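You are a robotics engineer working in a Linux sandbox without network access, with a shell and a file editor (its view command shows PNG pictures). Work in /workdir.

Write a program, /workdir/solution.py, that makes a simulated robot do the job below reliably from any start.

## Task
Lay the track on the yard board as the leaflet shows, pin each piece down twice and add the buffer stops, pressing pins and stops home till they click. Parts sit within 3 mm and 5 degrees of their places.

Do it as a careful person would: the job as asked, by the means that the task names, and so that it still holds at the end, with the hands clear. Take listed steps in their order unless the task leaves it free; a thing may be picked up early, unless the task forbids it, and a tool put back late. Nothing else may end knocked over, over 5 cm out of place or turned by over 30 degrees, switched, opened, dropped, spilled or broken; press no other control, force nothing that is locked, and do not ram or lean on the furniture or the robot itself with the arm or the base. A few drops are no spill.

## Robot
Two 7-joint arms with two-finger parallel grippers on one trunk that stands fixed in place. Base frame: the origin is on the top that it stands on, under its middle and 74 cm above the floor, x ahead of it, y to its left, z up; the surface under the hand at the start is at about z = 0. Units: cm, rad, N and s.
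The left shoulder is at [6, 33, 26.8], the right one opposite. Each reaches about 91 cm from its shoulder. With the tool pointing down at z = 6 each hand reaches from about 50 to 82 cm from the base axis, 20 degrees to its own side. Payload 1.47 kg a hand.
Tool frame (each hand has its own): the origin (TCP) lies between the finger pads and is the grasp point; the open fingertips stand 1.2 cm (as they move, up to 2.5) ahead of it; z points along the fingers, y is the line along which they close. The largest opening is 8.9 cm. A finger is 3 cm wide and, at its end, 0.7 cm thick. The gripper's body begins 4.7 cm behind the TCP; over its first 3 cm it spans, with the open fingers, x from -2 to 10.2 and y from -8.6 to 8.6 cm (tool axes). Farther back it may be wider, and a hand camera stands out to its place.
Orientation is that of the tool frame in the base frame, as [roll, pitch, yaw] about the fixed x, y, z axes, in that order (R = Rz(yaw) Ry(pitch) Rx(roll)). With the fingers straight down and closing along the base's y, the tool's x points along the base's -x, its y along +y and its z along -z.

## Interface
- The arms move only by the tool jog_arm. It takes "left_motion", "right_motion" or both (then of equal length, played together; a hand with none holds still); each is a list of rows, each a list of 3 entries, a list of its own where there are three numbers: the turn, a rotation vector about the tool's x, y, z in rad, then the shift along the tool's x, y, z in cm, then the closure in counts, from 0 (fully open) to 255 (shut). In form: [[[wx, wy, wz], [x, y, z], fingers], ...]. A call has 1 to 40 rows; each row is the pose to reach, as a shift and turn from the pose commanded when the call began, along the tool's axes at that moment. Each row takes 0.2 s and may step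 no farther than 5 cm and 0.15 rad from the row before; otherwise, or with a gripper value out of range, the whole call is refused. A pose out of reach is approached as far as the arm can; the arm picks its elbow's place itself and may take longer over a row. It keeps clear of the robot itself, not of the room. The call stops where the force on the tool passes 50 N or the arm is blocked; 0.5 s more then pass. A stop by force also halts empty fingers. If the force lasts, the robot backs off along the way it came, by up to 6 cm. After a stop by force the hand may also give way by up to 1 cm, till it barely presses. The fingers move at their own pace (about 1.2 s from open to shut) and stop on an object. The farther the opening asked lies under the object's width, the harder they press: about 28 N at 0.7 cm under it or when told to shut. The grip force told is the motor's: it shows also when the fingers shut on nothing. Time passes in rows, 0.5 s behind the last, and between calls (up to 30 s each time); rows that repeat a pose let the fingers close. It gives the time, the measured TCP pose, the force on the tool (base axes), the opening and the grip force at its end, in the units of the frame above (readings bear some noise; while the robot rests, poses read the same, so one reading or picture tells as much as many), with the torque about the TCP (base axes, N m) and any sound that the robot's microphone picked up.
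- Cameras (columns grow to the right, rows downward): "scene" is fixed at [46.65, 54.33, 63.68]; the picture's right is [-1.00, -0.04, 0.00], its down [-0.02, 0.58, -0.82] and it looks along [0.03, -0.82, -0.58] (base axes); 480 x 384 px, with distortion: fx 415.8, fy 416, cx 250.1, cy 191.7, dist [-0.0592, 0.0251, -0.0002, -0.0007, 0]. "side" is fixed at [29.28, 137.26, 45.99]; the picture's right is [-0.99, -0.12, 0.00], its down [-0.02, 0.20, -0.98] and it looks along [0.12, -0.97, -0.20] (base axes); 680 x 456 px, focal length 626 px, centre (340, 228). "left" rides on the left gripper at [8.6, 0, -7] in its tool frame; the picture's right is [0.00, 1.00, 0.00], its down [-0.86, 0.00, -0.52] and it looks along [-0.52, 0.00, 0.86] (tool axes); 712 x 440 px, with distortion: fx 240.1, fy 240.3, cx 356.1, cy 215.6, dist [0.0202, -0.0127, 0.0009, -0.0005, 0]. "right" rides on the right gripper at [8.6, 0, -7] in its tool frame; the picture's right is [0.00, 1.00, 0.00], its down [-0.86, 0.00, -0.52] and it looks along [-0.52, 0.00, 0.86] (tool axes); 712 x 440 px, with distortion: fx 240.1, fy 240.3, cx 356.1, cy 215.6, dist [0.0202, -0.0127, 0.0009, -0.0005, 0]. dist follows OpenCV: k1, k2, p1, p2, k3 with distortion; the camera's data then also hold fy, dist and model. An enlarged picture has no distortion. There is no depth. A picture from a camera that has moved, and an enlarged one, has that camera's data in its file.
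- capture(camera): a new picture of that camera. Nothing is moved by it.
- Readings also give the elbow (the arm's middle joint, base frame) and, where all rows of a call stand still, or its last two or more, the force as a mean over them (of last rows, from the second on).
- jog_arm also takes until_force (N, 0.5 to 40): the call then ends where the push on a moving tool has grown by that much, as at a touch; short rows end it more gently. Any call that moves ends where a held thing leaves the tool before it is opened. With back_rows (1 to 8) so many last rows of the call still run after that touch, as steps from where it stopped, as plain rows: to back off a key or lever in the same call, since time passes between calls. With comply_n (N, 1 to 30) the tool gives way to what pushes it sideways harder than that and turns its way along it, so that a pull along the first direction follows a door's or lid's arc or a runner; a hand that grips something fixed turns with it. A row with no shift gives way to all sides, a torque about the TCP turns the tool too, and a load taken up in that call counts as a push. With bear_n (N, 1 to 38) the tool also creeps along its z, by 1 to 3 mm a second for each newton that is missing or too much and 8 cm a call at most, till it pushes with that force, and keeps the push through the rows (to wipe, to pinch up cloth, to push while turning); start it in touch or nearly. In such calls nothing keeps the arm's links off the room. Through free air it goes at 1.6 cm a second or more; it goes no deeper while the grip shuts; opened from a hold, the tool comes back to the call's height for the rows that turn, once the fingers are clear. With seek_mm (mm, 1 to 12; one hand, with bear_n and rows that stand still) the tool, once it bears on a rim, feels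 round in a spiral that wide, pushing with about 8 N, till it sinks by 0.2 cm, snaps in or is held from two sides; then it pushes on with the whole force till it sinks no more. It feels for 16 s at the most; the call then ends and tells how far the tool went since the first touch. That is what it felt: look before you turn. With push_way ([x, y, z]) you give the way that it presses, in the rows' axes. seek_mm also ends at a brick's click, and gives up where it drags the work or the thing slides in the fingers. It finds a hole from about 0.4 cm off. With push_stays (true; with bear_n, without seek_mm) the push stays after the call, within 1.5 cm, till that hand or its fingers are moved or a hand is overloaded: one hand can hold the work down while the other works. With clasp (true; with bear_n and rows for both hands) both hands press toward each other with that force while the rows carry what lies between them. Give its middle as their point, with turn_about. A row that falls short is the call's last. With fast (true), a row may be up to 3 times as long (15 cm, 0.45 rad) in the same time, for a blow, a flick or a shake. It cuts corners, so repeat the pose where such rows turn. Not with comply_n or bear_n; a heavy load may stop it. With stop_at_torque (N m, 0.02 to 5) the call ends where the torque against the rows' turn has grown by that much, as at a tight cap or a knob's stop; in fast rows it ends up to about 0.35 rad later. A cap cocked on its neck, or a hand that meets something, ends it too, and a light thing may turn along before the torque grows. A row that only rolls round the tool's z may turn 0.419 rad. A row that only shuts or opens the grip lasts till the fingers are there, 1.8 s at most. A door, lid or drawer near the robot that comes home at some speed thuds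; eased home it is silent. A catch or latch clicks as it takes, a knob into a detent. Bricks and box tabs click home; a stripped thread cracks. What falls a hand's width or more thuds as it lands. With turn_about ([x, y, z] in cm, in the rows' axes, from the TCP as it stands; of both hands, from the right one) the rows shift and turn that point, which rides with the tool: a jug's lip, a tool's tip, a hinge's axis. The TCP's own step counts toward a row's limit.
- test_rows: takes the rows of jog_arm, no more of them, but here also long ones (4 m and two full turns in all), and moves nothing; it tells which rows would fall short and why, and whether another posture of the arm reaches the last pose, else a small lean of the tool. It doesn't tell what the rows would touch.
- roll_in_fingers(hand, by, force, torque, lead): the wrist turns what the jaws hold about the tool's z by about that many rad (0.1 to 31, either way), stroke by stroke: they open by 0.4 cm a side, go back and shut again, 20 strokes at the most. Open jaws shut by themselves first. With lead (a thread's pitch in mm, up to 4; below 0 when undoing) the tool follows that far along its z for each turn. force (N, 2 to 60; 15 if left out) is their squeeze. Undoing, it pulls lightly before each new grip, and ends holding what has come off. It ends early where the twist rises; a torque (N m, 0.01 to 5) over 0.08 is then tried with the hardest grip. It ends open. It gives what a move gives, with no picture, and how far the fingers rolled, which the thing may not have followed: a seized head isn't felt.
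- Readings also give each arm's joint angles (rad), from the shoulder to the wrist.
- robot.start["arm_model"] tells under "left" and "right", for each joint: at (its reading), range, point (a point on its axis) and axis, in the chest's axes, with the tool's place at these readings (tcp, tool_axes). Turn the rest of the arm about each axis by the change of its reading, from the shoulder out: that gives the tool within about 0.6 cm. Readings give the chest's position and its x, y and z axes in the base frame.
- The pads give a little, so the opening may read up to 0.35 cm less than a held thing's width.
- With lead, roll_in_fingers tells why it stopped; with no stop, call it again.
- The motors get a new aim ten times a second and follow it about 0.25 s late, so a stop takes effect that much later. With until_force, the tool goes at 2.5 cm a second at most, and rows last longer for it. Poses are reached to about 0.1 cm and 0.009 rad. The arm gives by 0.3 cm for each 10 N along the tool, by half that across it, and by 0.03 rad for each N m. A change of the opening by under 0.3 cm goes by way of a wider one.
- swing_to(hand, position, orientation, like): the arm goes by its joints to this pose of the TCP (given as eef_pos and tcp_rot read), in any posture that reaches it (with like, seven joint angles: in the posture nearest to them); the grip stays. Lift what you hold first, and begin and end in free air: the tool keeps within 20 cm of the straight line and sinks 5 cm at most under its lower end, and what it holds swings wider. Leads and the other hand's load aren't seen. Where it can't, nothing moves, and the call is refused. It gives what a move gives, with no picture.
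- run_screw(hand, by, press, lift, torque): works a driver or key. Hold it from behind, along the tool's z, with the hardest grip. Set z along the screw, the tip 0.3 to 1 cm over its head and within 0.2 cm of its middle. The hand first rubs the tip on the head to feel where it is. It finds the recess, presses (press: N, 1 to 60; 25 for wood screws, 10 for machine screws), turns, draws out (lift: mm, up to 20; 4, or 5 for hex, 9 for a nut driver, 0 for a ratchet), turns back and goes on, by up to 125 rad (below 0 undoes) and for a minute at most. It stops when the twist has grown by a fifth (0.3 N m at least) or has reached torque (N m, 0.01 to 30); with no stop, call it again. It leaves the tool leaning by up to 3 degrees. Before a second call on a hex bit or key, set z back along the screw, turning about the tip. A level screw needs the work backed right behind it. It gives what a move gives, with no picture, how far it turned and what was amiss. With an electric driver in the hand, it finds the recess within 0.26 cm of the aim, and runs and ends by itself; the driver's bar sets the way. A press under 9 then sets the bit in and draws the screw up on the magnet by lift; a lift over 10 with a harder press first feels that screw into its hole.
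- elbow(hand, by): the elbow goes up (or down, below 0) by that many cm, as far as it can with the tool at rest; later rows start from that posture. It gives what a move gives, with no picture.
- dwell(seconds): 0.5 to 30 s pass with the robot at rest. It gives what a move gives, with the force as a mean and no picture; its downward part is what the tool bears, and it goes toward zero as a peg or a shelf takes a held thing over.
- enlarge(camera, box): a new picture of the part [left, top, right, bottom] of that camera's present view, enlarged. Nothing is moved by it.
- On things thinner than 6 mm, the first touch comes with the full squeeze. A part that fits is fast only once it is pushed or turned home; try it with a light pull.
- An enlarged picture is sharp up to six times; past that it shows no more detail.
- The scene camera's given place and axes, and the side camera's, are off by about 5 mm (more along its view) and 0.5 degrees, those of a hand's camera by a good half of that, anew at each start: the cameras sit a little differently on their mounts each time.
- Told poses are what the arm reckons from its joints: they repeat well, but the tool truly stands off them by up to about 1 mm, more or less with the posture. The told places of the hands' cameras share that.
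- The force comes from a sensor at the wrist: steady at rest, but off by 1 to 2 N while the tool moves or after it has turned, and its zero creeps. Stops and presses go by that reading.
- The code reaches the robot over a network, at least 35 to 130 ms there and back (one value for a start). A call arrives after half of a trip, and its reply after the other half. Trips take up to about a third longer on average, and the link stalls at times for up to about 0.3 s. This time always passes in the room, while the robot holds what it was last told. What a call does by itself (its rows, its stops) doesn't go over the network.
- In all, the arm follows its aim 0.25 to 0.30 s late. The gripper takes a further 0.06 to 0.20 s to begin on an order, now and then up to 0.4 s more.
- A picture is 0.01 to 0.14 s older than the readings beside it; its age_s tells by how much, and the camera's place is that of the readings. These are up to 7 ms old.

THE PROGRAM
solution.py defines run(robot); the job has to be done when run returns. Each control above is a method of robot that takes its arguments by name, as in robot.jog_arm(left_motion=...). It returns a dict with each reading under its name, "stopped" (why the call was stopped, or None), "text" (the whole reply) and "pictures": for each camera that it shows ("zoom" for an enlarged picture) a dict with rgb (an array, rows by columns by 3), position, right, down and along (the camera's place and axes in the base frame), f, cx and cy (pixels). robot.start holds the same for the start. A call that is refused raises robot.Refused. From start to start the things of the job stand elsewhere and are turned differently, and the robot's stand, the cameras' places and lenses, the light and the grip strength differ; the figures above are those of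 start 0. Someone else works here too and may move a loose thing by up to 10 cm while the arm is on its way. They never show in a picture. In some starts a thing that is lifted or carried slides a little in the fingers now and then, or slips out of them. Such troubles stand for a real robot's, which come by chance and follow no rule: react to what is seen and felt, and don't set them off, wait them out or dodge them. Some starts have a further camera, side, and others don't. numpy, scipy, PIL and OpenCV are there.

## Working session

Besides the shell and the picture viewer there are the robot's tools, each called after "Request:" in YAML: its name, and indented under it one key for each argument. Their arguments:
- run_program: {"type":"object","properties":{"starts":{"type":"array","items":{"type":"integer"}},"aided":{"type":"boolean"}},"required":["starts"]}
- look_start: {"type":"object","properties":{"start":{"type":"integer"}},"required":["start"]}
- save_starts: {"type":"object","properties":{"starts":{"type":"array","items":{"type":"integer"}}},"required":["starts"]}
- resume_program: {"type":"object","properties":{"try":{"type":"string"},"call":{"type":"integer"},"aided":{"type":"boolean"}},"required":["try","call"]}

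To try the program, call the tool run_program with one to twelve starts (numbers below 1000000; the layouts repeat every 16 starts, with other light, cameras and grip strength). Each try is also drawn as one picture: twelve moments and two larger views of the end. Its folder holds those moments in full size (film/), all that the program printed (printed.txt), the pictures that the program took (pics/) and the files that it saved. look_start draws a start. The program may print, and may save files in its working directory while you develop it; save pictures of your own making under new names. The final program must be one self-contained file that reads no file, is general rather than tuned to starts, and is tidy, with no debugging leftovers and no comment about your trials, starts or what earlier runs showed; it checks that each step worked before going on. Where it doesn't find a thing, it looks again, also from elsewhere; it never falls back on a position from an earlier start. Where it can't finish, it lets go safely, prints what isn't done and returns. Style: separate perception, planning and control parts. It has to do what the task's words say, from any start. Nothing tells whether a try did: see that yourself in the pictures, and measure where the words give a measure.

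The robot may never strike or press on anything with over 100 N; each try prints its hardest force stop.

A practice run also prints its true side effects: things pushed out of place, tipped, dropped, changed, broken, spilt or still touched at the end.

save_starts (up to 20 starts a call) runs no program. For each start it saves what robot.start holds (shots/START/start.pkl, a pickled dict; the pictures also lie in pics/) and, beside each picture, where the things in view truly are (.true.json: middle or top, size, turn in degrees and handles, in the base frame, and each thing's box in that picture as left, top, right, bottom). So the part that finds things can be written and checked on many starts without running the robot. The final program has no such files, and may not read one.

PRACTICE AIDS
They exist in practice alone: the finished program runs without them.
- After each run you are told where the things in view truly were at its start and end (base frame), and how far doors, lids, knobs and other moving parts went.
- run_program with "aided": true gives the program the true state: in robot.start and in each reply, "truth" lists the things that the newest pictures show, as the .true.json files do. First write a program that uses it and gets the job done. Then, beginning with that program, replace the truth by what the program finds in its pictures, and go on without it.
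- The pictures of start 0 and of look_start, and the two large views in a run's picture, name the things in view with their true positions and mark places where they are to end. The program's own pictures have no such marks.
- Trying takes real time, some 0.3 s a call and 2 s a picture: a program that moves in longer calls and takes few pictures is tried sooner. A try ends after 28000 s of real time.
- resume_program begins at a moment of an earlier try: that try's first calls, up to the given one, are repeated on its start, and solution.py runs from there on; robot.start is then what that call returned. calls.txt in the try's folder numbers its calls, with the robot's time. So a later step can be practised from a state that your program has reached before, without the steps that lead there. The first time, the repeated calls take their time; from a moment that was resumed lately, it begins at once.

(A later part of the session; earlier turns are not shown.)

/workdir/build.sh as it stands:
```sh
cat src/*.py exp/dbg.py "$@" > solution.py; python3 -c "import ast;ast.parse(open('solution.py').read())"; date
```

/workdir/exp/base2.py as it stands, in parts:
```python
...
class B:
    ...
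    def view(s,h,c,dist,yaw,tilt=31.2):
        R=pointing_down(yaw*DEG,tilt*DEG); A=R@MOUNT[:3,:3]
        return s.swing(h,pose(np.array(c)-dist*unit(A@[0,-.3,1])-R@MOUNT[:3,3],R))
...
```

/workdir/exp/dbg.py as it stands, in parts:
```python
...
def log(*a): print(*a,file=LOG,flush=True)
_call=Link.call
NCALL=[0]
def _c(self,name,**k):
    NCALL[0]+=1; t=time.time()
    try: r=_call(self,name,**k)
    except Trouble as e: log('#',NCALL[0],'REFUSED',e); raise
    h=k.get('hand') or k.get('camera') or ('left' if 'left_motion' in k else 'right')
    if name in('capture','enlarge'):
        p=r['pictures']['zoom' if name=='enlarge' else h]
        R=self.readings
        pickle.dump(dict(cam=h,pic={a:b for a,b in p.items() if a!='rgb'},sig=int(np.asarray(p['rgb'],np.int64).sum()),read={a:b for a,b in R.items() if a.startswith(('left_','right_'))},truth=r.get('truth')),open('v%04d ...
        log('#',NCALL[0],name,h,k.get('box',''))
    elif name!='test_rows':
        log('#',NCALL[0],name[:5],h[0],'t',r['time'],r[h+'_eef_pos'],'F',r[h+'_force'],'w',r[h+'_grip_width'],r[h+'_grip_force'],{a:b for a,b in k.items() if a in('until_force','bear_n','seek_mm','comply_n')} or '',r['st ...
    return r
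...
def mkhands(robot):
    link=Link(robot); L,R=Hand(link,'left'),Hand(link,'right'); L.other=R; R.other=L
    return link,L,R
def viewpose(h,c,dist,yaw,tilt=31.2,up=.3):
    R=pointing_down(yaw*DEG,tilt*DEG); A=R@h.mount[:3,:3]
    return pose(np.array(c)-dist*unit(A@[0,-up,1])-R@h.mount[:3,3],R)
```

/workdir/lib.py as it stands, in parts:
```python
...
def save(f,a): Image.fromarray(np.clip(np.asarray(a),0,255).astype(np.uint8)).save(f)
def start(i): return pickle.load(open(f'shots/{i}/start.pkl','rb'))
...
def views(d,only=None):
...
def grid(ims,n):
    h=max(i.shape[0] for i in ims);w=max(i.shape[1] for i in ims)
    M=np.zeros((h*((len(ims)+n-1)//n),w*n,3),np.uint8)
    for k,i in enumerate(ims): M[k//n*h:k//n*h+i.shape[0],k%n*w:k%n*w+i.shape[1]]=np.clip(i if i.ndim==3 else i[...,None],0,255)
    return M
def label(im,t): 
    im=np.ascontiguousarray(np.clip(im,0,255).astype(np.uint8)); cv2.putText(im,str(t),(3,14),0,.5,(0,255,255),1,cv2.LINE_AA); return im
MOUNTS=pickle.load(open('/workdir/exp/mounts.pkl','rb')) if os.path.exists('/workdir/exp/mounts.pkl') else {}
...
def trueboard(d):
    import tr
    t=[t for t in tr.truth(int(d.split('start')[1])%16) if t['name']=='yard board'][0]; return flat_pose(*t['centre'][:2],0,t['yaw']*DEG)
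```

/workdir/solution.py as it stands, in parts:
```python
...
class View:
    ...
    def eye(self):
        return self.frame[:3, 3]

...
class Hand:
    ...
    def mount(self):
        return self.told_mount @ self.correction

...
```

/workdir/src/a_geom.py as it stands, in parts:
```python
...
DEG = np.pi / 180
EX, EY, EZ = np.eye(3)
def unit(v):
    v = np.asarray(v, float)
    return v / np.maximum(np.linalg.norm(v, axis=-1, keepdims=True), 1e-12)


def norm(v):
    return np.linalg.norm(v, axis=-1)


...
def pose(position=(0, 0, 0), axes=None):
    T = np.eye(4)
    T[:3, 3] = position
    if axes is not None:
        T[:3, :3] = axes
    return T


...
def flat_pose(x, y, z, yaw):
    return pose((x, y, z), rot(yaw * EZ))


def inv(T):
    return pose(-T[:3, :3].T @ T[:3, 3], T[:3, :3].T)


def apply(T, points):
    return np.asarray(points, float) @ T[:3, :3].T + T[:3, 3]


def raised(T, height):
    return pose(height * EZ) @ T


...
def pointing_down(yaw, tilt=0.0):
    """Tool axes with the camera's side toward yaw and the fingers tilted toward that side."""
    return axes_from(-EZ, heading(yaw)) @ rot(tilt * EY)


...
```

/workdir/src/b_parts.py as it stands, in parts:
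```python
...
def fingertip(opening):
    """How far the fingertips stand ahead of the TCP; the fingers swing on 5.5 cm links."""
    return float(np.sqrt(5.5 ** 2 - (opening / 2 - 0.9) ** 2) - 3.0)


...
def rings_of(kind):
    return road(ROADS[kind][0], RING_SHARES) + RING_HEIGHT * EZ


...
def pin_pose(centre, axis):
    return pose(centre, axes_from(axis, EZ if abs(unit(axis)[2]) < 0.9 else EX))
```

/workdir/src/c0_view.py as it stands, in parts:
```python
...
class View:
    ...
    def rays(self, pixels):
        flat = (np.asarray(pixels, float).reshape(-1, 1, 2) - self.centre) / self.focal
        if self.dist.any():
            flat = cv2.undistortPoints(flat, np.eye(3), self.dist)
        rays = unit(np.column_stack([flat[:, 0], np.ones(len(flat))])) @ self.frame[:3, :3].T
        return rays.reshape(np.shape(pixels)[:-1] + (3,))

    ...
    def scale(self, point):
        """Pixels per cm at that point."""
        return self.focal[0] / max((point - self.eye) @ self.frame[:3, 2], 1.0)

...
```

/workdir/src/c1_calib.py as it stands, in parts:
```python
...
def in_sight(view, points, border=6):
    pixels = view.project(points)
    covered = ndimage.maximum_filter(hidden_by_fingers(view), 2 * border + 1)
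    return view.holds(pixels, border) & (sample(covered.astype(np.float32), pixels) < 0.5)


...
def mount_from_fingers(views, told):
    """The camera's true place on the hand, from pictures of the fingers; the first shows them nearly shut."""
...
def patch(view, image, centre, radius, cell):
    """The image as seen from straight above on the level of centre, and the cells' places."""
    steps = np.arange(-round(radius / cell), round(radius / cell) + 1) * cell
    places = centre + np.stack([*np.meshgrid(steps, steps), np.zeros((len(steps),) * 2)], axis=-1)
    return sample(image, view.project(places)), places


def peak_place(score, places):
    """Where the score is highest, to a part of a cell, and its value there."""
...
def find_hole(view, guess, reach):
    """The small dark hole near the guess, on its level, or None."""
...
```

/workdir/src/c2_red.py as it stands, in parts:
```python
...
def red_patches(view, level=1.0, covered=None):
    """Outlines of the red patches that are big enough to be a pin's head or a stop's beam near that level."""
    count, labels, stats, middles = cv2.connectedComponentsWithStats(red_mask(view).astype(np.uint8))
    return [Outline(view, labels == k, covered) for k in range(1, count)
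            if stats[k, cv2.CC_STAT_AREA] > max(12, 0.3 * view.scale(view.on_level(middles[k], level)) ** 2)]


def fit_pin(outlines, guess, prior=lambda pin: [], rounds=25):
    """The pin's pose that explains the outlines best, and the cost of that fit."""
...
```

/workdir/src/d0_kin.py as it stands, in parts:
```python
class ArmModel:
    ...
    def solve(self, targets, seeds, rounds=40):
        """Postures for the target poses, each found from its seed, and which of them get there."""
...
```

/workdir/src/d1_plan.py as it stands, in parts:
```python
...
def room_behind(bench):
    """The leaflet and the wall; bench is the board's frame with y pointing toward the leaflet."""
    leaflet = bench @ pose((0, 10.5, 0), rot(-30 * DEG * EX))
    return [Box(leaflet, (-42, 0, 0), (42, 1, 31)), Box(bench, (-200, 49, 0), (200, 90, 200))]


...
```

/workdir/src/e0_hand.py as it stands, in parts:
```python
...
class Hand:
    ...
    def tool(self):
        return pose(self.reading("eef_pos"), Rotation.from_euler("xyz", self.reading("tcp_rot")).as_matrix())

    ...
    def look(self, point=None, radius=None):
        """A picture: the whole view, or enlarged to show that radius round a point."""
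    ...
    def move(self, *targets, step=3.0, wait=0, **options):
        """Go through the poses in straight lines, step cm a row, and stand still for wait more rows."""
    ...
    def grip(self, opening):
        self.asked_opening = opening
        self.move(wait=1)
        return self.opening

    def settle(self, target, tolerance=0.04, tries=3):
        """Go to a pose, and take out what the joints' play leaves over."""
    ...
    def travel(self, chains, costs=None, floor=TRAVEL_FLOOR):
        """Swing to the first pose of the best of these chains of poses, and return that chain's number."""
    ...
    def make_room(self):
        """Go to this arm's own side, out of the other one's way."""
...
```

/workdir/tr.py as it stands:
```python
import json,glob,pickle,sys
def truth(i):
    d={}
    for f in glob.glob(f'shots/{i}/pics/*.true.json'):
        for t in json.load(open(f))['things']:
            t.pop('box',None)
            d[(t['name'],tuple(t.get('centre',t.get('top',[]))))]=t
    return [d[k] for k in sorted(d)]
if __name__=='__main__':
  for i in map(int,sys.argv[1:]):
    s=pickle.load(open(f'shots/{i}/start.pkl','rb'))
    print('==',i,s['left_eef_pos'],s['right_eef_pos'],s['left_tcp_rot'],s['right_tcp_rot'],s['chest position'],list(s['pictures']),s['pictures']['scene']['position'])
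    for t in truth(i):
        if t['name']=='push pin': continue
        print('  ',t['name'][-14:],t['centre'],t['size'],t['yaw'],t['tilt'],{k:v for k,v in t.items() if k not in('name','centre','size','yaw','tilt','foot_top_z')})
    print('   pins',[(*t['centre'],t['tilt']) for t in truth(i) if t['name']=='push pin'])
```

View /workdir/v/a.png

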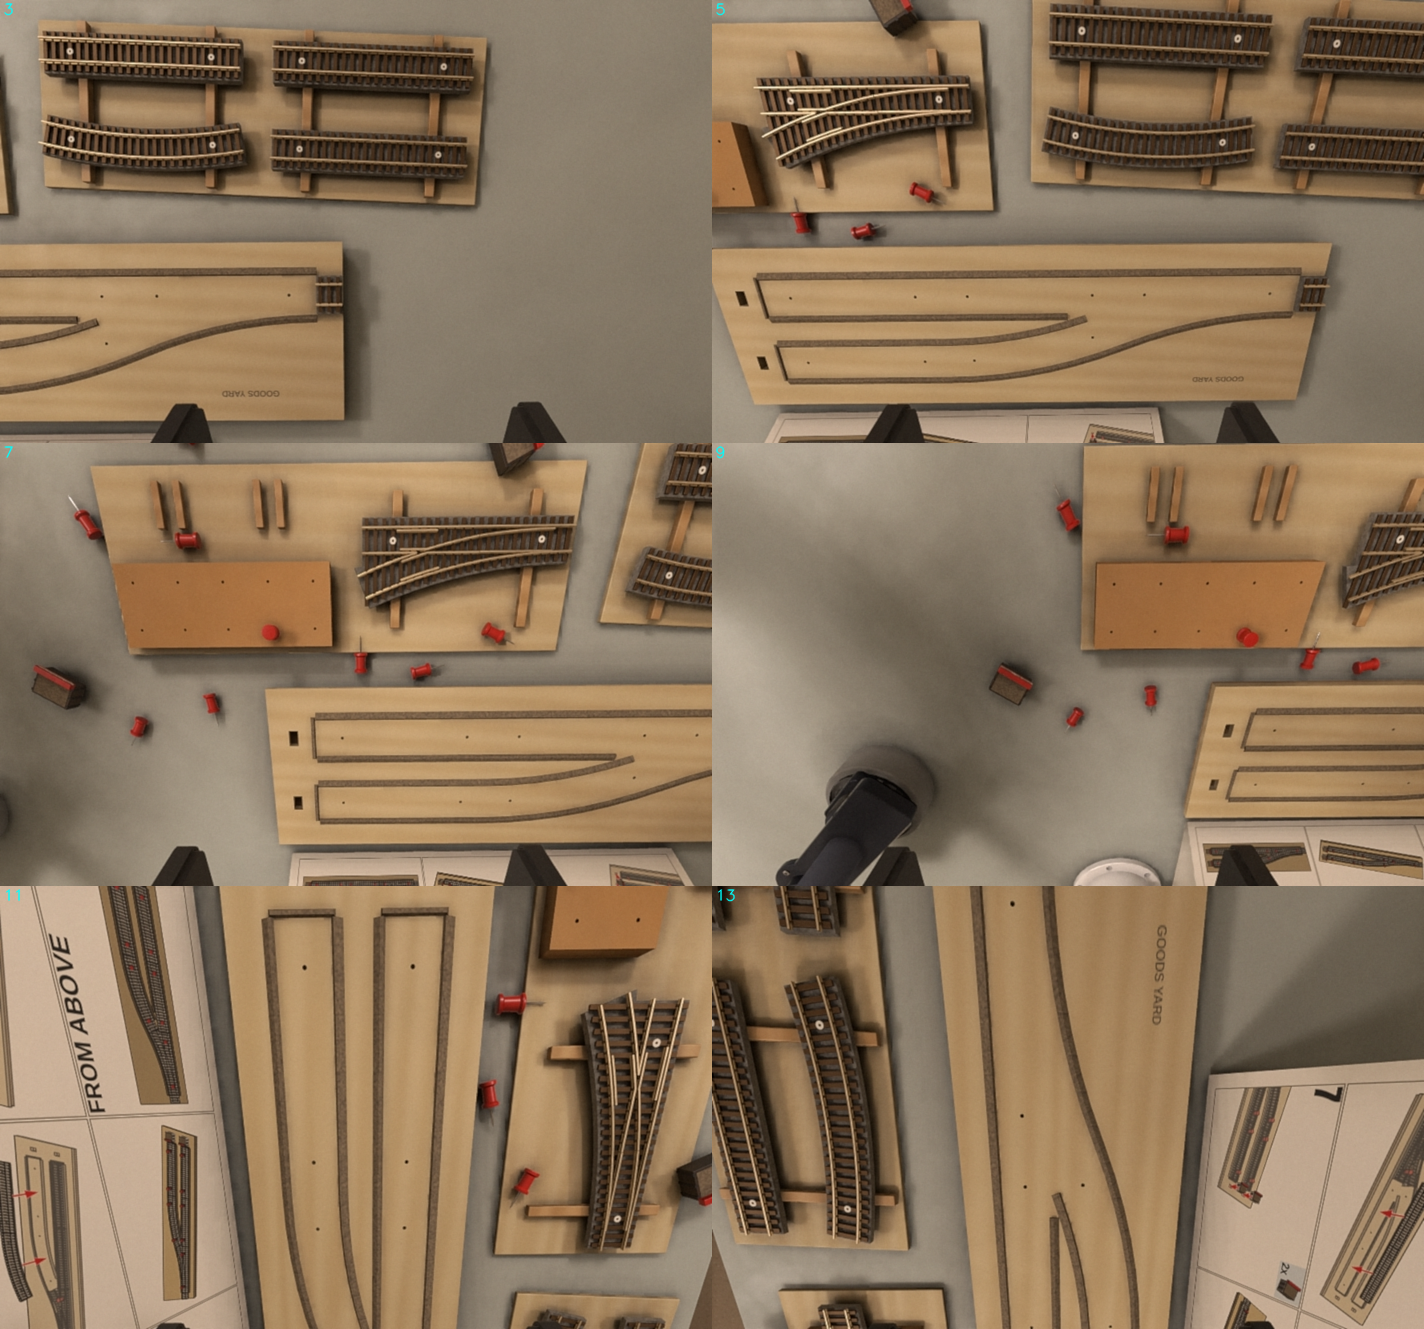

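```bash
cd /workdir && cat > src/c3_track.py <<'E'
def disc(radius, cell, inner=-1.0):
    reach = int(np.ceil(radius / cell)) + 1
    distance = np.hypot(*np.mgrid[-reach:reach + 1, -reach:reach + 1]) * cell
    weights = np.clip((radius - distance) / cell + 0.5, 0, 1) * np.clip((distance - inner) / cell + 0.5, 0, 1)
    return np.float32(weights / weights.sum())


def ring_scores(blue, cell):
    """High where a white ring on a dark ground is centred."""
    ring = np.min([cv2.filter2D(blue, -1, part) for part in quarters(disc(0.25, cell, 0.1))], axis=0)
    ground = cv2.filter2D(blue, -1, disc(0.56, cell, 0.38))
    return (ring - ground) / (ring + ground + 40)


def quarters(kernel):
    half = len(kernel) // 2
    y, x = np.mgrid[-half:half + 1, -half:half + 1]
    parts = [kernel * (x * np.cos(a) + y * np.sin(a) >= 0.6 * np.hypot(x, y)) for a in np.arange(8) * 45 * DEG]
    return [np.float32(part / part.sum()) for part in parts]


def find_ring(view, guess, reach):
    """The middle of the white ring near the guess, on its level, or None."""
    cell = 0.03
    blue, places = patch(view, view.rgb[..., 2], guess, reach + 0.6, cell)
    place, score = peak_place(np.where(norm(places - guess) < reach, ring_scores(blue, cell), -1), places)
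    if score < 0.15:
        return None
    sharp = cv2.filter2D(blue, -1, disc(0.27, cell, 0.1)) - cv2.filter2D(blue, -1, disc(0.36, cell, 0.27))
    return peak_place(np.where(norm(places - place) < 0.12, sharp, -255), places)[0]


def flat_fit(model, seen, z):
    """The level pose at height z that lays the model's points on the seen ones."""
    a, b = (np.asarray(points)[:, :2] @ (1, 1j) for points in (model, seen))
    spin = np.exp(1j * np.angle(np.sum((b - b.mean()) * np.conj(a - a.mean()))))
    origin = b.mean() - spin * a.mean()
    return flat_pose(origin.real, origin.imag, z, np.angle(spin))


def meeting_point(eyes, rays):
    """The point nearest to all these rays."""
    across = np.eye(3) - np.einsum("ni,nj->nij", rays, rays)
    return np.linalg.solve(across.sum(axis=0), np.einsum("nij,nj->i", across, eyes))


E
python3 - <<'E'
from lib import *
d='runs/007_start12'; V=views(d); B=trueboard(d)
print([k for k in MOUNTS if '007' in k[0]])
for g in ([5.3,-19.5,2.1],[17.2,-19.5,2.1]):
    g=apply(B,g); E=[];R=[]
    for v in V.values():
        if v.cam=='right' and in_sight(v,g[None])[0]:
            p=find_ring(v,g,.8)
            if p is not None: E.append(v.eye);R.append(unit(p-v.eye)); print(v.n,round(v.scale(g)),apply(inv(B),p),R[-1])
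    print(apply(inv(B),meeting_point(np.array(E),np.array(R))))
save('v/a.png',grid([label(cv2.resize(v.rgb,None,fx=.45,fy=.45,interpolation=cv2.INTER_AREA),v.n) for v in list(V.values())[:30]],5))
E
```

```text
[]
12 19 [  5.369 -19.37    2.1  ] [ 0.213 -0.052 -0.976]
23 20 [  5.345 -19.411   2.1  ] [ 0.152  0.157 -0.976]
35 19 [  5.285 -19.498   2.1  ] [ 0.413 -0.351 -0.84 ]
46 20 [  5.384 -19.548   2.1  ] [ 0.316 -0.077 -0.946]
58 19 [  5.474 -19.504   2.1  ] [ 0.184  0.006 -0.983]
[  5.405 -19.449   2.225]
10 18 [ 17.037 -19.447   2.1  ] [ 0.402 -0.208 -0.892]
12 20 [ 17.364 -19.34    2.1  ] [-0.075  0.233 -0.97 ]
19 16 [ 17.267 -19.743   2.1  ] [ 0.386  0.54  -0.748]
21 23 [ 17.013 -19.436   2.1  ] [ 0.364 -0.018 -0.931]
23 18 [ 17.326 -19.402   2.1  ] [-0.133  0.417 -0.899]
33 18 [ 16.961 -19.577   2.1  ] [ 0.536 -0.441 -0.719]
35 20 [ 17.31  -19.447   2.1  ] [ 0.162 -0.093 -0.982]
46 19 [ 17.387 -19.51    2.1  ] [ 0.033  0.212 -0.977]
56 19 [ 17.172 -19.517   2.1  ] [ 0.378 -0.156 -0.913]
58 20 [ 17.47  -19.483   2.1  ] [-0.104  0.286 -0.953]
[ 17.272 -19.409   2.456]
```

View /workdir/v/a.png

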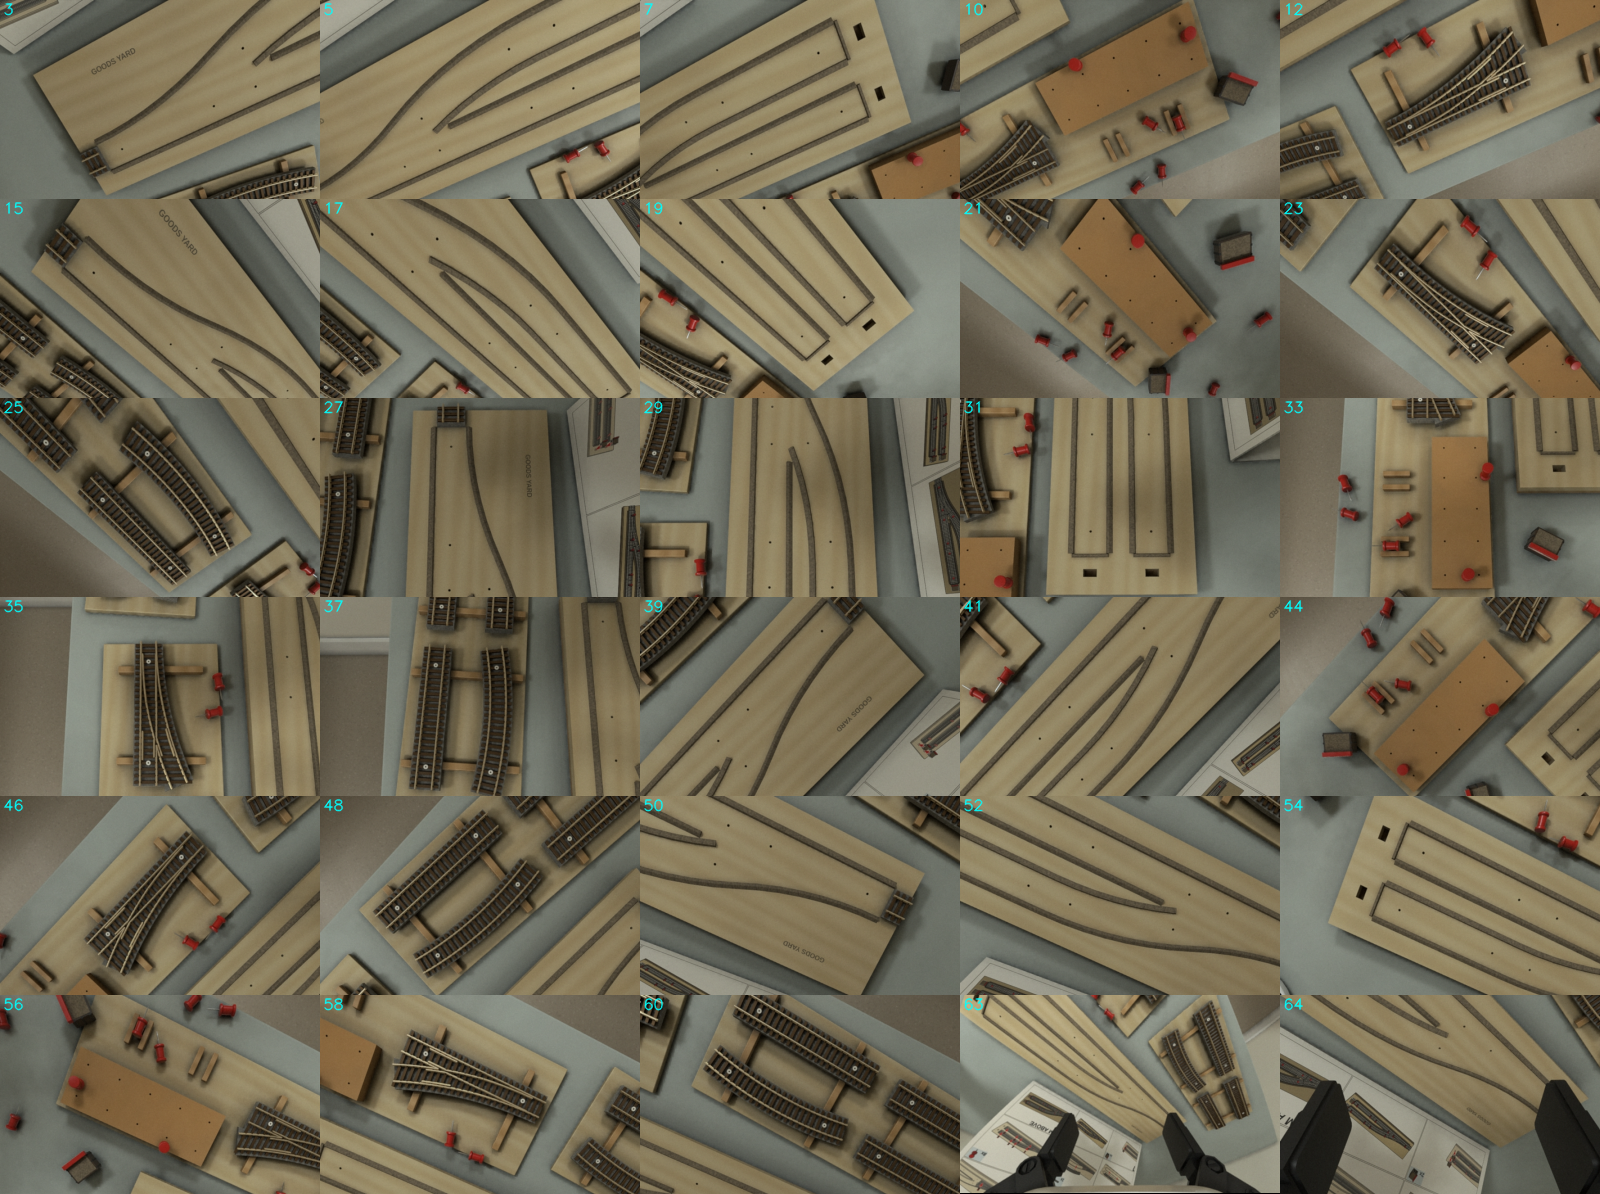

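```bash
cd /workdir && python3 - <<'E'
s=open('exp/dbg.py').read()
s=s.replace("truth=r.get('truth'))","truth=r.get('truth'),mount=HANDS[h].mount if h in HANDS else None)")
s=s.replace("NCALL=[0]","NCALL=[0]; HANDS={}")
s=s.replace("    return link,L,R","    HANDS.update(left=L,right=R)\n    return link,L,R")
s+='''
def calib(h,B):
    c=apply(B,[20 if h.side=='left' else 0,-36,22])
    h.travel([[pose(c,pointing_down(y*DEG,20*DEG))] for y in (45,25,65,0,90)])
    V=[]
    for w in (2.0,8.9):
        h.grip(w); V.append(h.look(apply(h.tool,[0,0,1.5]),1.8+w*.35))
    h.mount=mount_from_fingers(V,h.mount); log('MOUNT',h.side,repr(h.mount.round(5).tolist()))
def shot(h,c,dist,radius,yaws=range(0,360,45),tilts=(10,),up=.3):
    h.travel([[viewpose(h,c,dist,y,t,up)] for y in yaws for t in tilts]); return h.look(c,radius)
def tru(link,name,near):
    T=[t for t in link.readings['truth'] if name in t['name']]
    t=min(T,key=lambda t:norm(np.array(t['centre'])-near)); return t['centre'],t['yaw'],t['tilt']
'''
open('exp/dbg.py','w').write(s)
E
cat > exp/e5.py <<'E'
def run(robot):
    link,L,R=mkhands(robot)
    t=[t for t in robot.start['truth'] if t['name']=='yard board'][0]
    B=flat_pose(*t['centre'][:2],0,135*DEG)
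    for h in (L,R): h.planner.room+=room_behind(B)
    calib(L,B); L.make_room(); calib(R,B)
    M=[];S=[]
    for u,y in ((14,135),(-13,-45)):
        v=shot(R,apply(B,[u,0,2]),26,14,[y,y+30,y-30])
        for hh in HOLES[in_sight(v,apply(B,HOLES))]:
            p=find_hole(v,apply(B,hh),.6)
            if p is not None: M.append(hh);S.append(p)
    B=flat_fit(M,S,0); log('BOARD',repr(B.round(5).tolist()),np.abs(apply(B,M)-S).max(0))
    # touch
    T=pose(apply(B,[-20,4.5,BOARD_TOP+fingertip(0)]),pointing_down(45*DEG))
    R.travel([[raised(T,8),T]]); R.grip(0); R.move(raised(T,.6),wait=2)
    R.move(raised(T,-.4),step=.05,until_force=2); log('touch',R.tool[2,3]-fingertip(0),R.opening); R.move(wait=2)
    R.move(raised(T,8)); R.grip(6)
    G=apply(B,[[5.35,-19.45,2.2],[17.25,-19.45,2.2]]); obs=[]
    for y in (-45,135,45):
        v=shot(R,G.mean(0),21,10,[y,y+20,y-20],(0,))
        obs.append((v.eye,[find_ring(v,g,.8) for g in G]))
    rg=np.array([meeting_point(np.array([e for e,_ in obs]),np.array([unit(p[k]-e) for e,p in obs])) for k in (0,1)]); log('rings',rg,norm(rg[0]-rg[1]))
    P=flat_fit(rings_of('point'),rg,1.3); goal=B@LAYOUT[0][1]
    gs=[pose([4,0.15,.45+fingertip(3.6)],pointing_down(y)) for y in (0,np.pi)]
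    k=R.travel([[raised(P@g,8),P@g,raised(goal@g,8),goal@g] for g in gs]); g=gs[k]; log('grasp',k)
    R.move(P@g); R.look(); R.grip(0); R.look(); R.move(raised(P@g,8)); R.look()
    held=apply(R.tool@inv(g),rings_of('point')*[1,1,0]+[0,0,rg[:,2].mean()-1.3])
    for p in held:
        v=R.look(p,2); q=find_ring(v,p,.8); log('held',None if q is None else (q-p)@R.tool[:3,:3])
    R.travel([[raised(goal@g,8),goal@g]]); R.move(raised(goal@g,1.2)); R.look(); R.settle(raised(goal@g,.6)); R.move(wait=2)
    R.move(raised(goal@g,-.2),step=.1,until_force=4); R.move(wait=2); log('placed',(R.tool-goal@g)[:3,3]); R.look()
    R.grip(5); R.move(raised(goal@g,8))
    for p in apply(goal,rings_of('point')*[1,1,0]+[0,0,rg[:,2].mean()-1.3]):
        v=shot(R,p,18,2.5); q=find_ring(v,p,.8); log('laid',None if q is None else (q-p)@B[:3,:3],tru(link,'point',p))
    c=np.array([36.6,-13.9,3.25])
    v=shot(R,c,20,3); o=min(red_patches(v),key=lambda o:norm(o.middle-[356,220]))
    pin,cost=fit_pin([o],pin_pose(c,-EZ),lambda p:[p[0,2]/.02,p[1,2]/.02,(p[2,3]-3.25)/.05]); log('pin',pin[:3,3],cost/len(o.pixels))
    gs=[pose(pin[:3,3]*[1,1,0]+[0,0,2.6+fingertip(1.2)],pointing_down(y*DEG)) for y in (45,135,225,315)]
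    R.grip(3); g=gs[R.travel([[raised(g,6),g] for g in gs])]
    R.settle(g); R.look(c,2.5); R.grip(0); R.look(c,2.5)
    for z in (.3,.6,1,2,6): R.move(raised(g,z),wait=1)
    R.look(apply(R.tool,[0,0,3]),2); log(tru(link,'pin',R.tool[:3,3]))
E
sh build.sh exp/e5.py
```

```text
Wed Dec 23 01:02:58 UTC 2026
```

Request:
run_program:
  starts: [12]
  aided: true

```text
start 12: the program ran to its end; ended at 86 s after 69 calls; force stops 0; side effects: none; picture: runs/009_start12/film.png
truly, at the start (base frame, cm): yard board middle [47.4, -41.7, 1.6], turned 135.0 degrees; ballasted track point middle [51.8, -20.9, 1.8], turned 135.0 degrees; ballasted straight track middle [85.4, -48.5, 1.8], turned 131.0 degrees; ballasted straight track middle [72.7, -33.8, 1.8], turned 131.0 degrees; ballasted curved track middle [67.4, -38.4, 1.8], turned 131.0 degrees; ballasted straight track middle [80.2, -53.1, 1.8], turned 131.0 degrees; push pin middle [47.6, -2.1, 0.6], turned 67.0 degrees; push pin middle [45.7, 0.1, 0.6], turned -64.0 degrees; push pin middle [49.5, -28.1, 1.2], turned 53.0 degrees; push pin middle [30.2, -4.3, 2.5], turned 18.0 degrees; push pin middle [21.1, -4.6, 0.6], turned -48.0 degrees; push pin middle [24.7, 6.1, 0.6], turned -10.0 degrees; push pin middle [48.3, -24.7, 1.2], turned -31.0 degrees; push pin middle [36.6, -13.9, 2.5], turned -117.0 degrees; push pin middle [39.1, -0.5, 1.5], turned 135.0 degrees; push pin middle [39.9, -3.4, 1.2], turned -11.0 degrees
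truly, at the end (base frame, cm): yard board middle [47.4, -41.7, 1.6], turned 135.0 degrees; ballasted track point middle [61.1, -52.5, 2.7], turned 133.0 degrees; ballasted straight track middle [85.4, -48.5, 1.8], turned 131.0 degrees; ballasted straight track middle [72.7, -33.8, 1.8], turned 131.0 degrees; ballasted curved track middle [67.4, -38.4, 1.8], turned 131.0 degrees; ballasted straight track middle [80.2, -53.1, 1.8], turned 131.0 degrees; push pin middle [47.6, -2.1, 0.6], turned 67.0 degrees; push pin middle [45.7, 0.1, 0.6], turned -64.0 degrees; push pin middle [48.2, -29.4, 0.6], turned -140.0 degrees; push pin middle [30.0, -4.5, 2.6], turned 16.0 degrees; push pin middle [21.1, -4.6, 0.6], turned -48.0 degrees; push pin middle [24.7, 6.1, 0.6], turned -10.0 degrees; push pin middle [56.9, -18.1, 1.5], turned 69.0 degrees; push pin middle [35.7, -14.6, 2.9], turned -78.0 degrees; push pin middle [39.1, -1.3, 1.7], turned 131.0 degrees; push pin middle [40.7, -1.7, 1.4], turned -21.0 degrees
```

```bash
cd /workdir && cut -c1-260 runs/009_start12/log.txt | grep -v -e enlarge -e 'swing' ; python3 - <<'E'
from lib import *
V=views('runs/009_start12')
save('v/a.png',grid([label(cv2.resize(v.rgb,None,fx=.7,fy=.7,interpolation=cv2.INTER_AREA),v.n) for v in list(V.values())[9:]],3))
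E
```

```text
# 2 jog_a l t 6.3 [58.68, -2.08, 21.97] F [0.2, 0.1, 0.2] w 2.04 0.0   
# 4 jog_a l t 8.4 [58.68, -2.08, 21.97] F [0.2, 0.0, 0.2] w 8.87 0.1   
MOUNT left [[0.00431, -0.85527, -0.51817, 8.88803], [0.99999, 0.00317, 0.00308, 0.03654], [-0.00099, -0.51818, 0.85527, -7.51435], [0.0, 0.0, 0.0, 1.0]]
# 8 jog_a r t 15.5 [72.81, -16.2, 21.97] F [-2.1, 7.1, 1.2] w 1.97 0.1   
# 10 jog_a r t 17.6 [72.81, -16.2, 21.96] F [-2.0, 7.2, 1.3] w 8.87 0.0   
MOUNT right [[-0.00134, -0.85581, -0.51728, 8.45541], [0.99999, -0.00284, 0.0021, -0.07462], [-0.00327, -0.51728, 0.85581, -6.62679], [0.0, 0.0, 0.0, 1.0]]
BOARD [[-0.70803, -0.70618, 0.0, 47.38309], [0.70618, -0.70803, 0.0, -41.67627], [0.0, 0.0, 1.0, 0.0], [0.0, 0.0, 0.0, 1.0]] [0.04 0.04 0.  ]
# 17 jog_a r t 28.9 [58.33, -58.98, 12.53] F [-0.9, 6.9, 2.3] w 0.0 22.8   
# 18 jog_a r t 30.5 [58.32, -59.0, 5.13] F [-1.1, 7.1, 2.4] w 0.0 22.5   
# 19 jog_a r t 34.0 [58.35, -58.98, 4.51] F [-0.2, 0.0, 0.5] w 0.0 22.9 {'until_force': 2} stopped in row 14 (right hand): the force on the tool changed by as much as was asked; the commanded pose now lies on the row's line, as far along as the tool got 
touch 2.0841360134997853 0.0
# 20 jog_a r t 35.2 [58.35, -58.98, 4.51] F [0.0, -0.1, 0.2] w 0.0 23.0   
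# 21 jog_a r t 36.4 [58.36, -58.97, 12.53] F [-0.1, -0.4, -0.1] w 0.0 23.0   
# 22 jog_a r t 38.1 [58.38, -58.98, 12.54] F [0.0, -0.1, -0.2] w 5.95 0.0   
rings [[ 57.25 -24.16   2.2 ]
 [ 48.92 -15.84   2.22]] 11.764103587879251
grasp 1
# 30 jog_a r t 51.3 [56.08, -23.18, 4.16] F [-0.1, -0.2, 0.1] w 5.95 0.0   
# 31 capture right 
# 32 jog_a r t 53.2 [56.08, -23.17, 4.15] F [0.1, -0.1, 0.1] w 3.64 28.0   
# 33 capture right 
# 34 jog_a r t 54.5 [55.98, -23.23, 12.16] F [0.0, -0.1, -0.8] w 3.64 28.0   
# 35 capture right 
held [0.06 0.02 0.  ]
held [ 0.14 -0.16 -0.  ]
# 39 jog_a r t 57.6 [65.33, -55.11, 6.28] F [0.0, -0.1, -0.4] w 3.64 27.5   
# 40 capture right 
# 41 jog_a r t 58.5 [65.37, -55.14, 5.62] F [0.0, -0.2, -0.3] w 3.64 27.7   
# 42 jog_a r t 59.3 [65.35, -55.13, 5.57] F [0.1, -0.1, -0.4] w 3.64 27.6   
# 43 jog_a r t 60.5 [65.33, -55.04, 5.55] F [0.1, -0.1, -0.4] w 3.64 28.0   
# 44 jog_a r t 62.8 [65.41, -55.05, 5.13] F [0.3, 0.1, 0.7] w 3.64 28.0 {'until_force': 4} stopped in row 8 (right hand): the force on the tool changed by as much as was asked; the commanded pose now lies on the row's line, as far along as the tool got 
# 45 jog_a r t 64.0 [65.4, -55.05, 5.13] F [0.2, 0.5, 0.4] w 3.64 28.3   
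placed [0.05 0.05 0.15]
# 46 capture right 
# 47 jog_a r t 65.5 [65.38, -55.09, 5.1] F [-0.1, -0.1, -0.1] w 5.0 0.0   
# 48 jog_a r t 66.7 [65.26, -55.15, 12.91] F [0.0, -0.1, -0.3] w 5.0 0.1   
laid [0.17 0.02 0.  ] ([61.1, -52.5, 2.7], 133.0, 3)
laid [ 0.14 -0.42  0.  ] ([61.1, -52.5, 2.7], 133.0, 3)
pin [ 36.6  -13.96   3.19] 0.054028334856522364
# 55 jog_a r t 73.6 [32.63, -9.95, 15.21] F [-0.4, -0.1, -0.6] w 2.99 0.1   
# 57 jog_a r t 75.9 [36.57, -13.97, 5.06] F [-0.4, 0.0, -0.3] w 2.99 0.1   
# 58 jog_a r t 76.7 [36.66, -13.94, 5.08] F [0.1, -0.3, 0.1] w 2.99 0.1   
# 59 jog_a r t 77.5 [36.55, -13.97, 5.16] F [0.1, 0.1, 0.0] w 2.99 0.0   
# 60 jog_a r t 78.3 [36.54, -13.97, 5.04] F [-0.1, 0.0, 0.0] w 2.99 0.2   
# 62 jog_a r t 80.2 [36.62, -13.97, 5.11] F [-0.5, -0.2, 2.3] w 1.12 28.1   
# 64 jog_a r t 81.2 [36.53, -14.01, 5.32] F [0.5, -0.9, -1.7] w 1.12 27.6   
# 65 jog_a r t 82.2 [36.56, -13.96, 5.64] F [0.2, -0.2, -1.9] w 1.16 27.7   
# 66 jog_a r t 83.3 [36.51, -13.98, 5.95] F [0.8, -0.4, -1.9] w 1.16 28.0   
# 67 jog_a r t 84.2 [36.47, -14.03, 7.0] F [0.1, -0.3, -1.8] w 1.16 27.7   
# 68 jog_a r t 85.4 [36.54, -13.99, 11.14] F [-0.1, -0.1, -0.1] w 0.0 13.7   
([35.7, -14.6, 2.9], -78.0, 2)
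```

View /workdir/v/a.png

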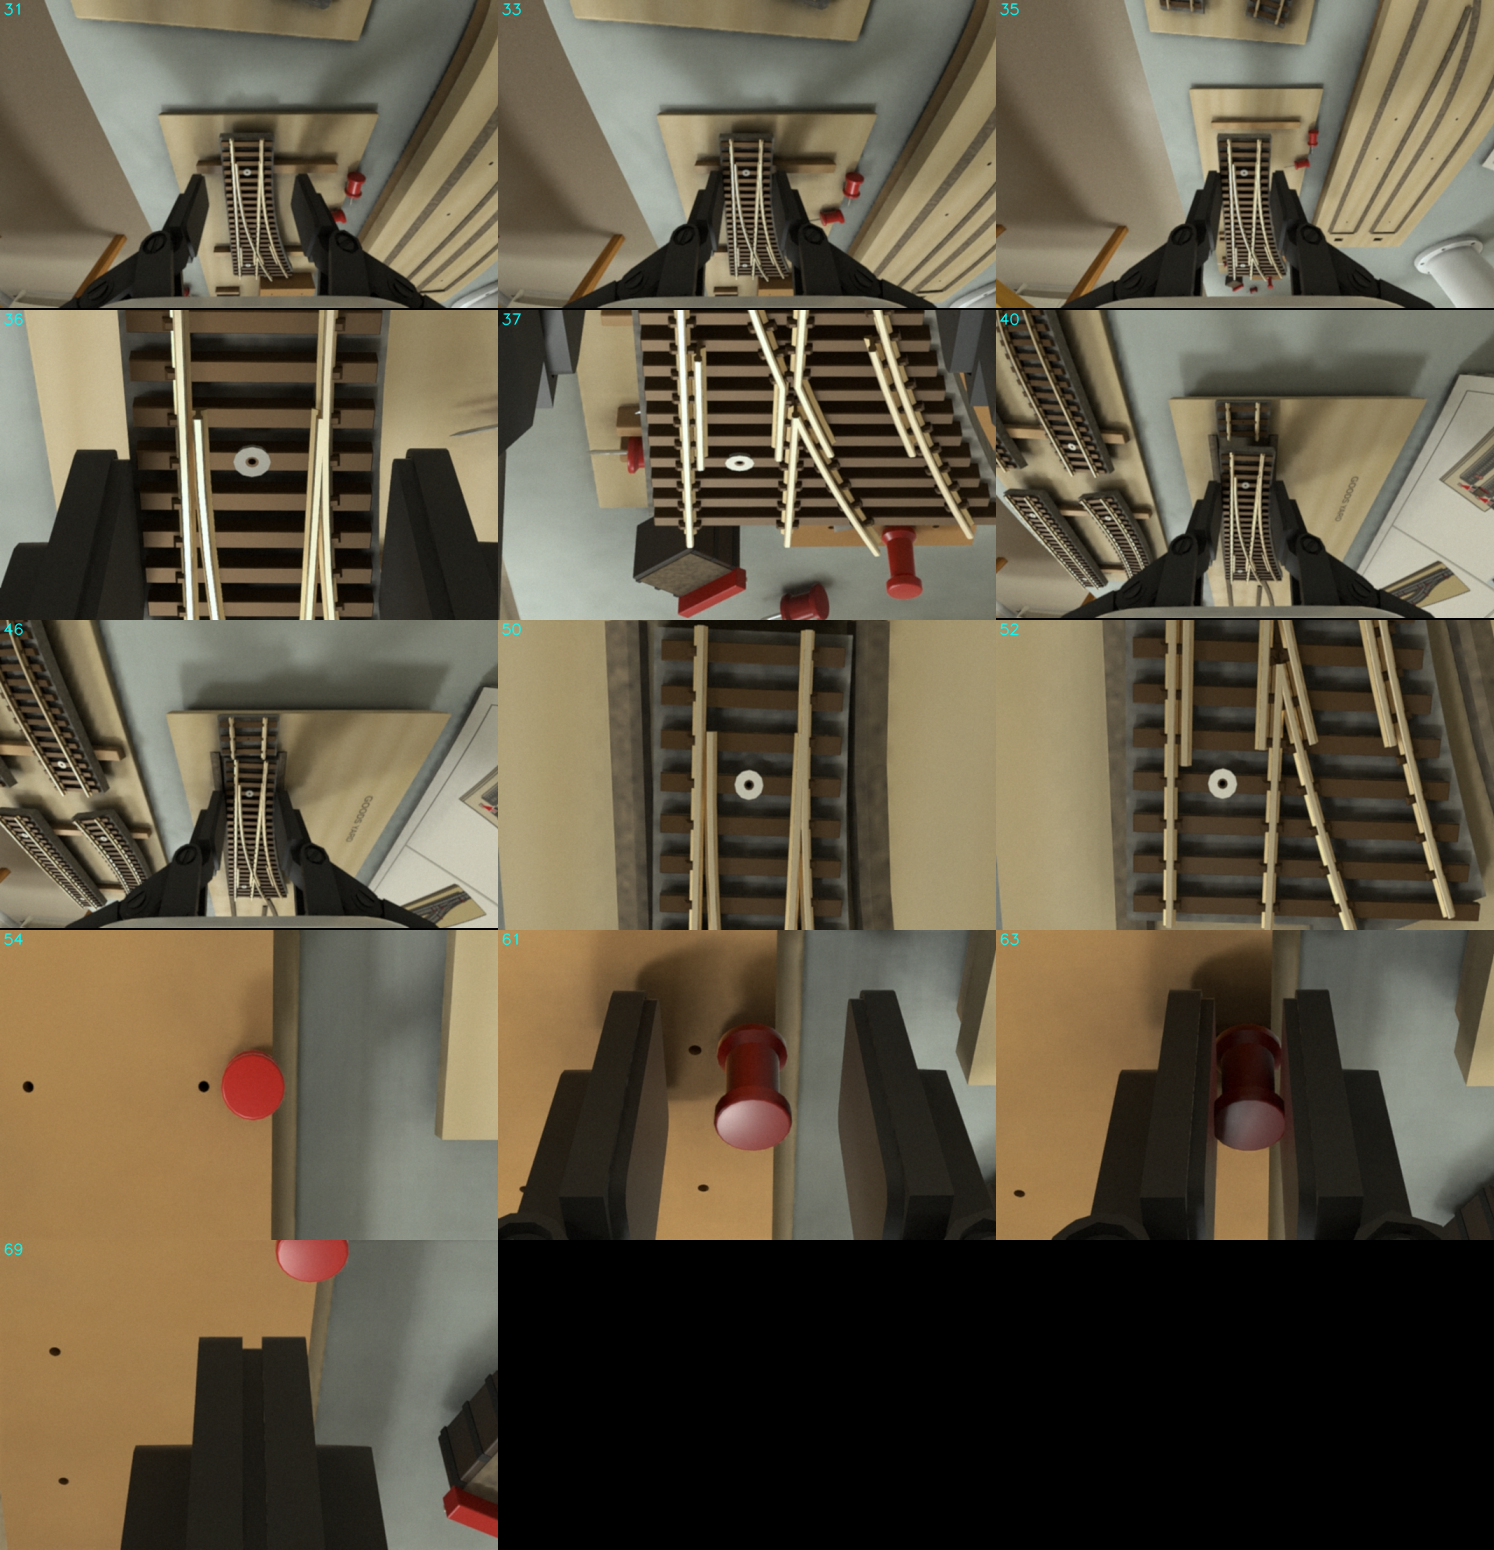

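View /workdir/runs/009_start12/film.png

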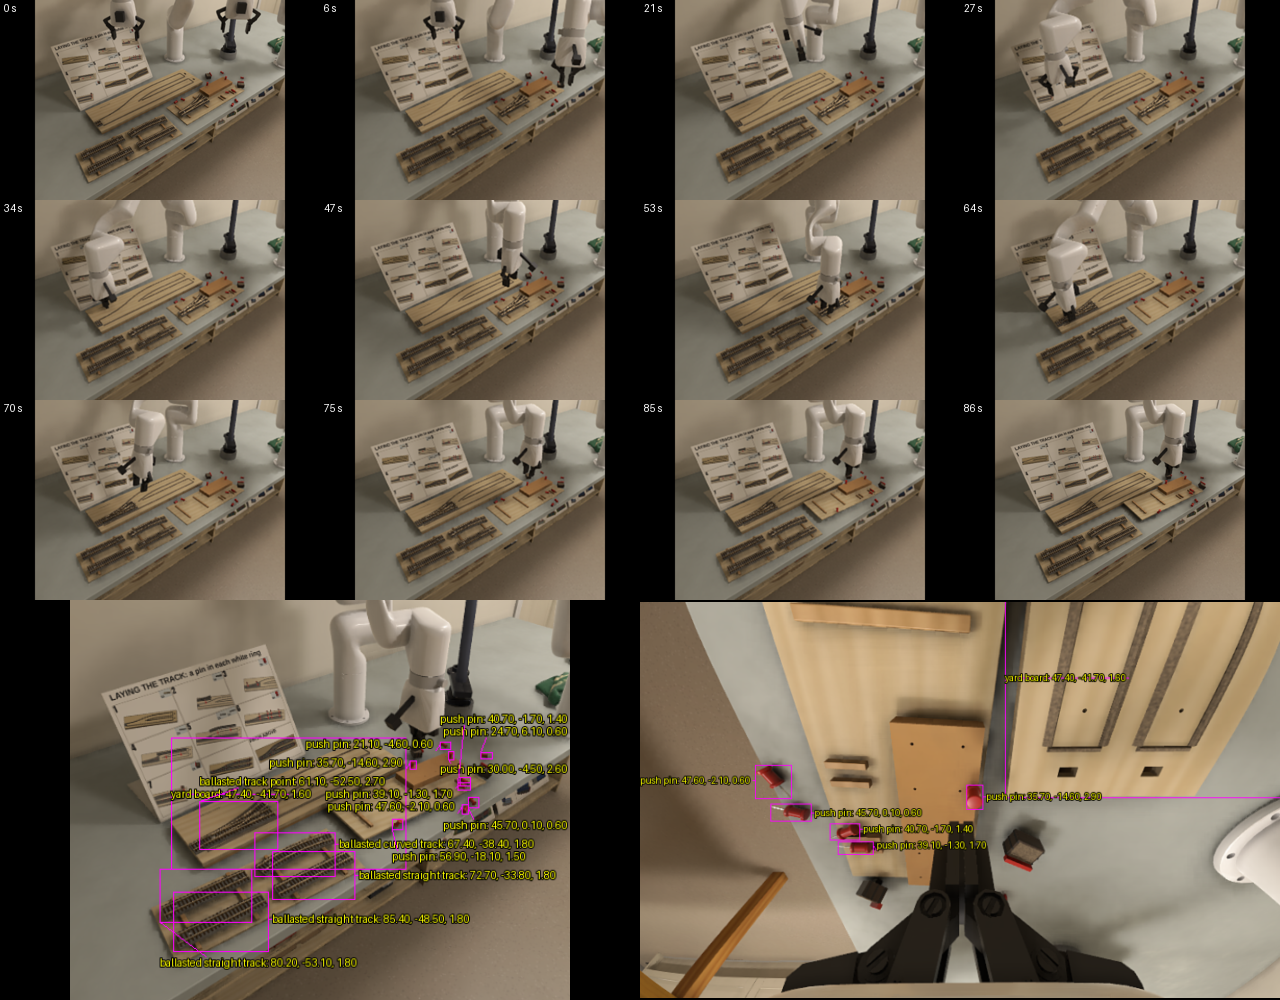

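```bash
cd /workdir && ls runs/009_start12/film; tail -8 runs/009_start12/calls.txt | cut -c1-300; for i in 5 11 12; do python3 tr.py $i | tail -1; done
```

```text
00_0s.png
01_6s.png
02_21s.png
03_27s.png
04_34s.png
05_47s.png
06_53s.png
07_64s.png
08_70s.png
09_75s.png
10_85s.png
11_86s.png
62 80.2 s jog_arm
63 80.2 s enlarge
64 81.2 s jog_arm
65 82.2 s jog_arm
66 83.3 s jog_arm
67 84.2 s jog_arm
68 85.4 s jog_arm
69 85.5 s enlarge
   pins [(20.3, -9.5, 0.6, 90), (27.5, -13.6, 0.6, 90), (32.7, 3.7, 0.6, 90), (36.9, -3.3, 1.2, 90), (37.1, -13.4, 2.5, 0), (41.1, -20.0, 0.7, 93), (42.8, 1.7, 0.6, 90), (44.5, -25.5, 0.6, 90), (50.8, -27.8, 1.2, 90), (52.9, -7.2, 0.6, 90)]
   pins [(18.5, -14.4, 0.6, 90), (27.8, -11.0, 0.6, 90), (35.6, -4.4, 2.4, 0), (42.1, -3.3, 1.2, 90), (43.1, 4.1, 0.6, 90), (45.7, -0.6, 0.6, 90), (52.3, -7.8, 0.6, 90), (53.2, -29.8, 1.2, 90), (54.4, -15.6, 1.2, 90), (54.5, -10.3, 0.6, 90)]
   pins [(21.1, -4.6, 0.6, 90), (24.7, 6.1, 0.6, 90), (30.2, -4.3, 2.5, 0), (36.6, -13.9, 2.5, 0), (39.1, -0.5, 1.5, 90), (39.9, -3.4, 1.2, 90), (45.7, 0.1, 0.6, 90), (47.6, -2.1, 0.6, 90), (48.3, -24.7, 1.2, 90), (49.5, -28.1, 1.2, 90)]
```

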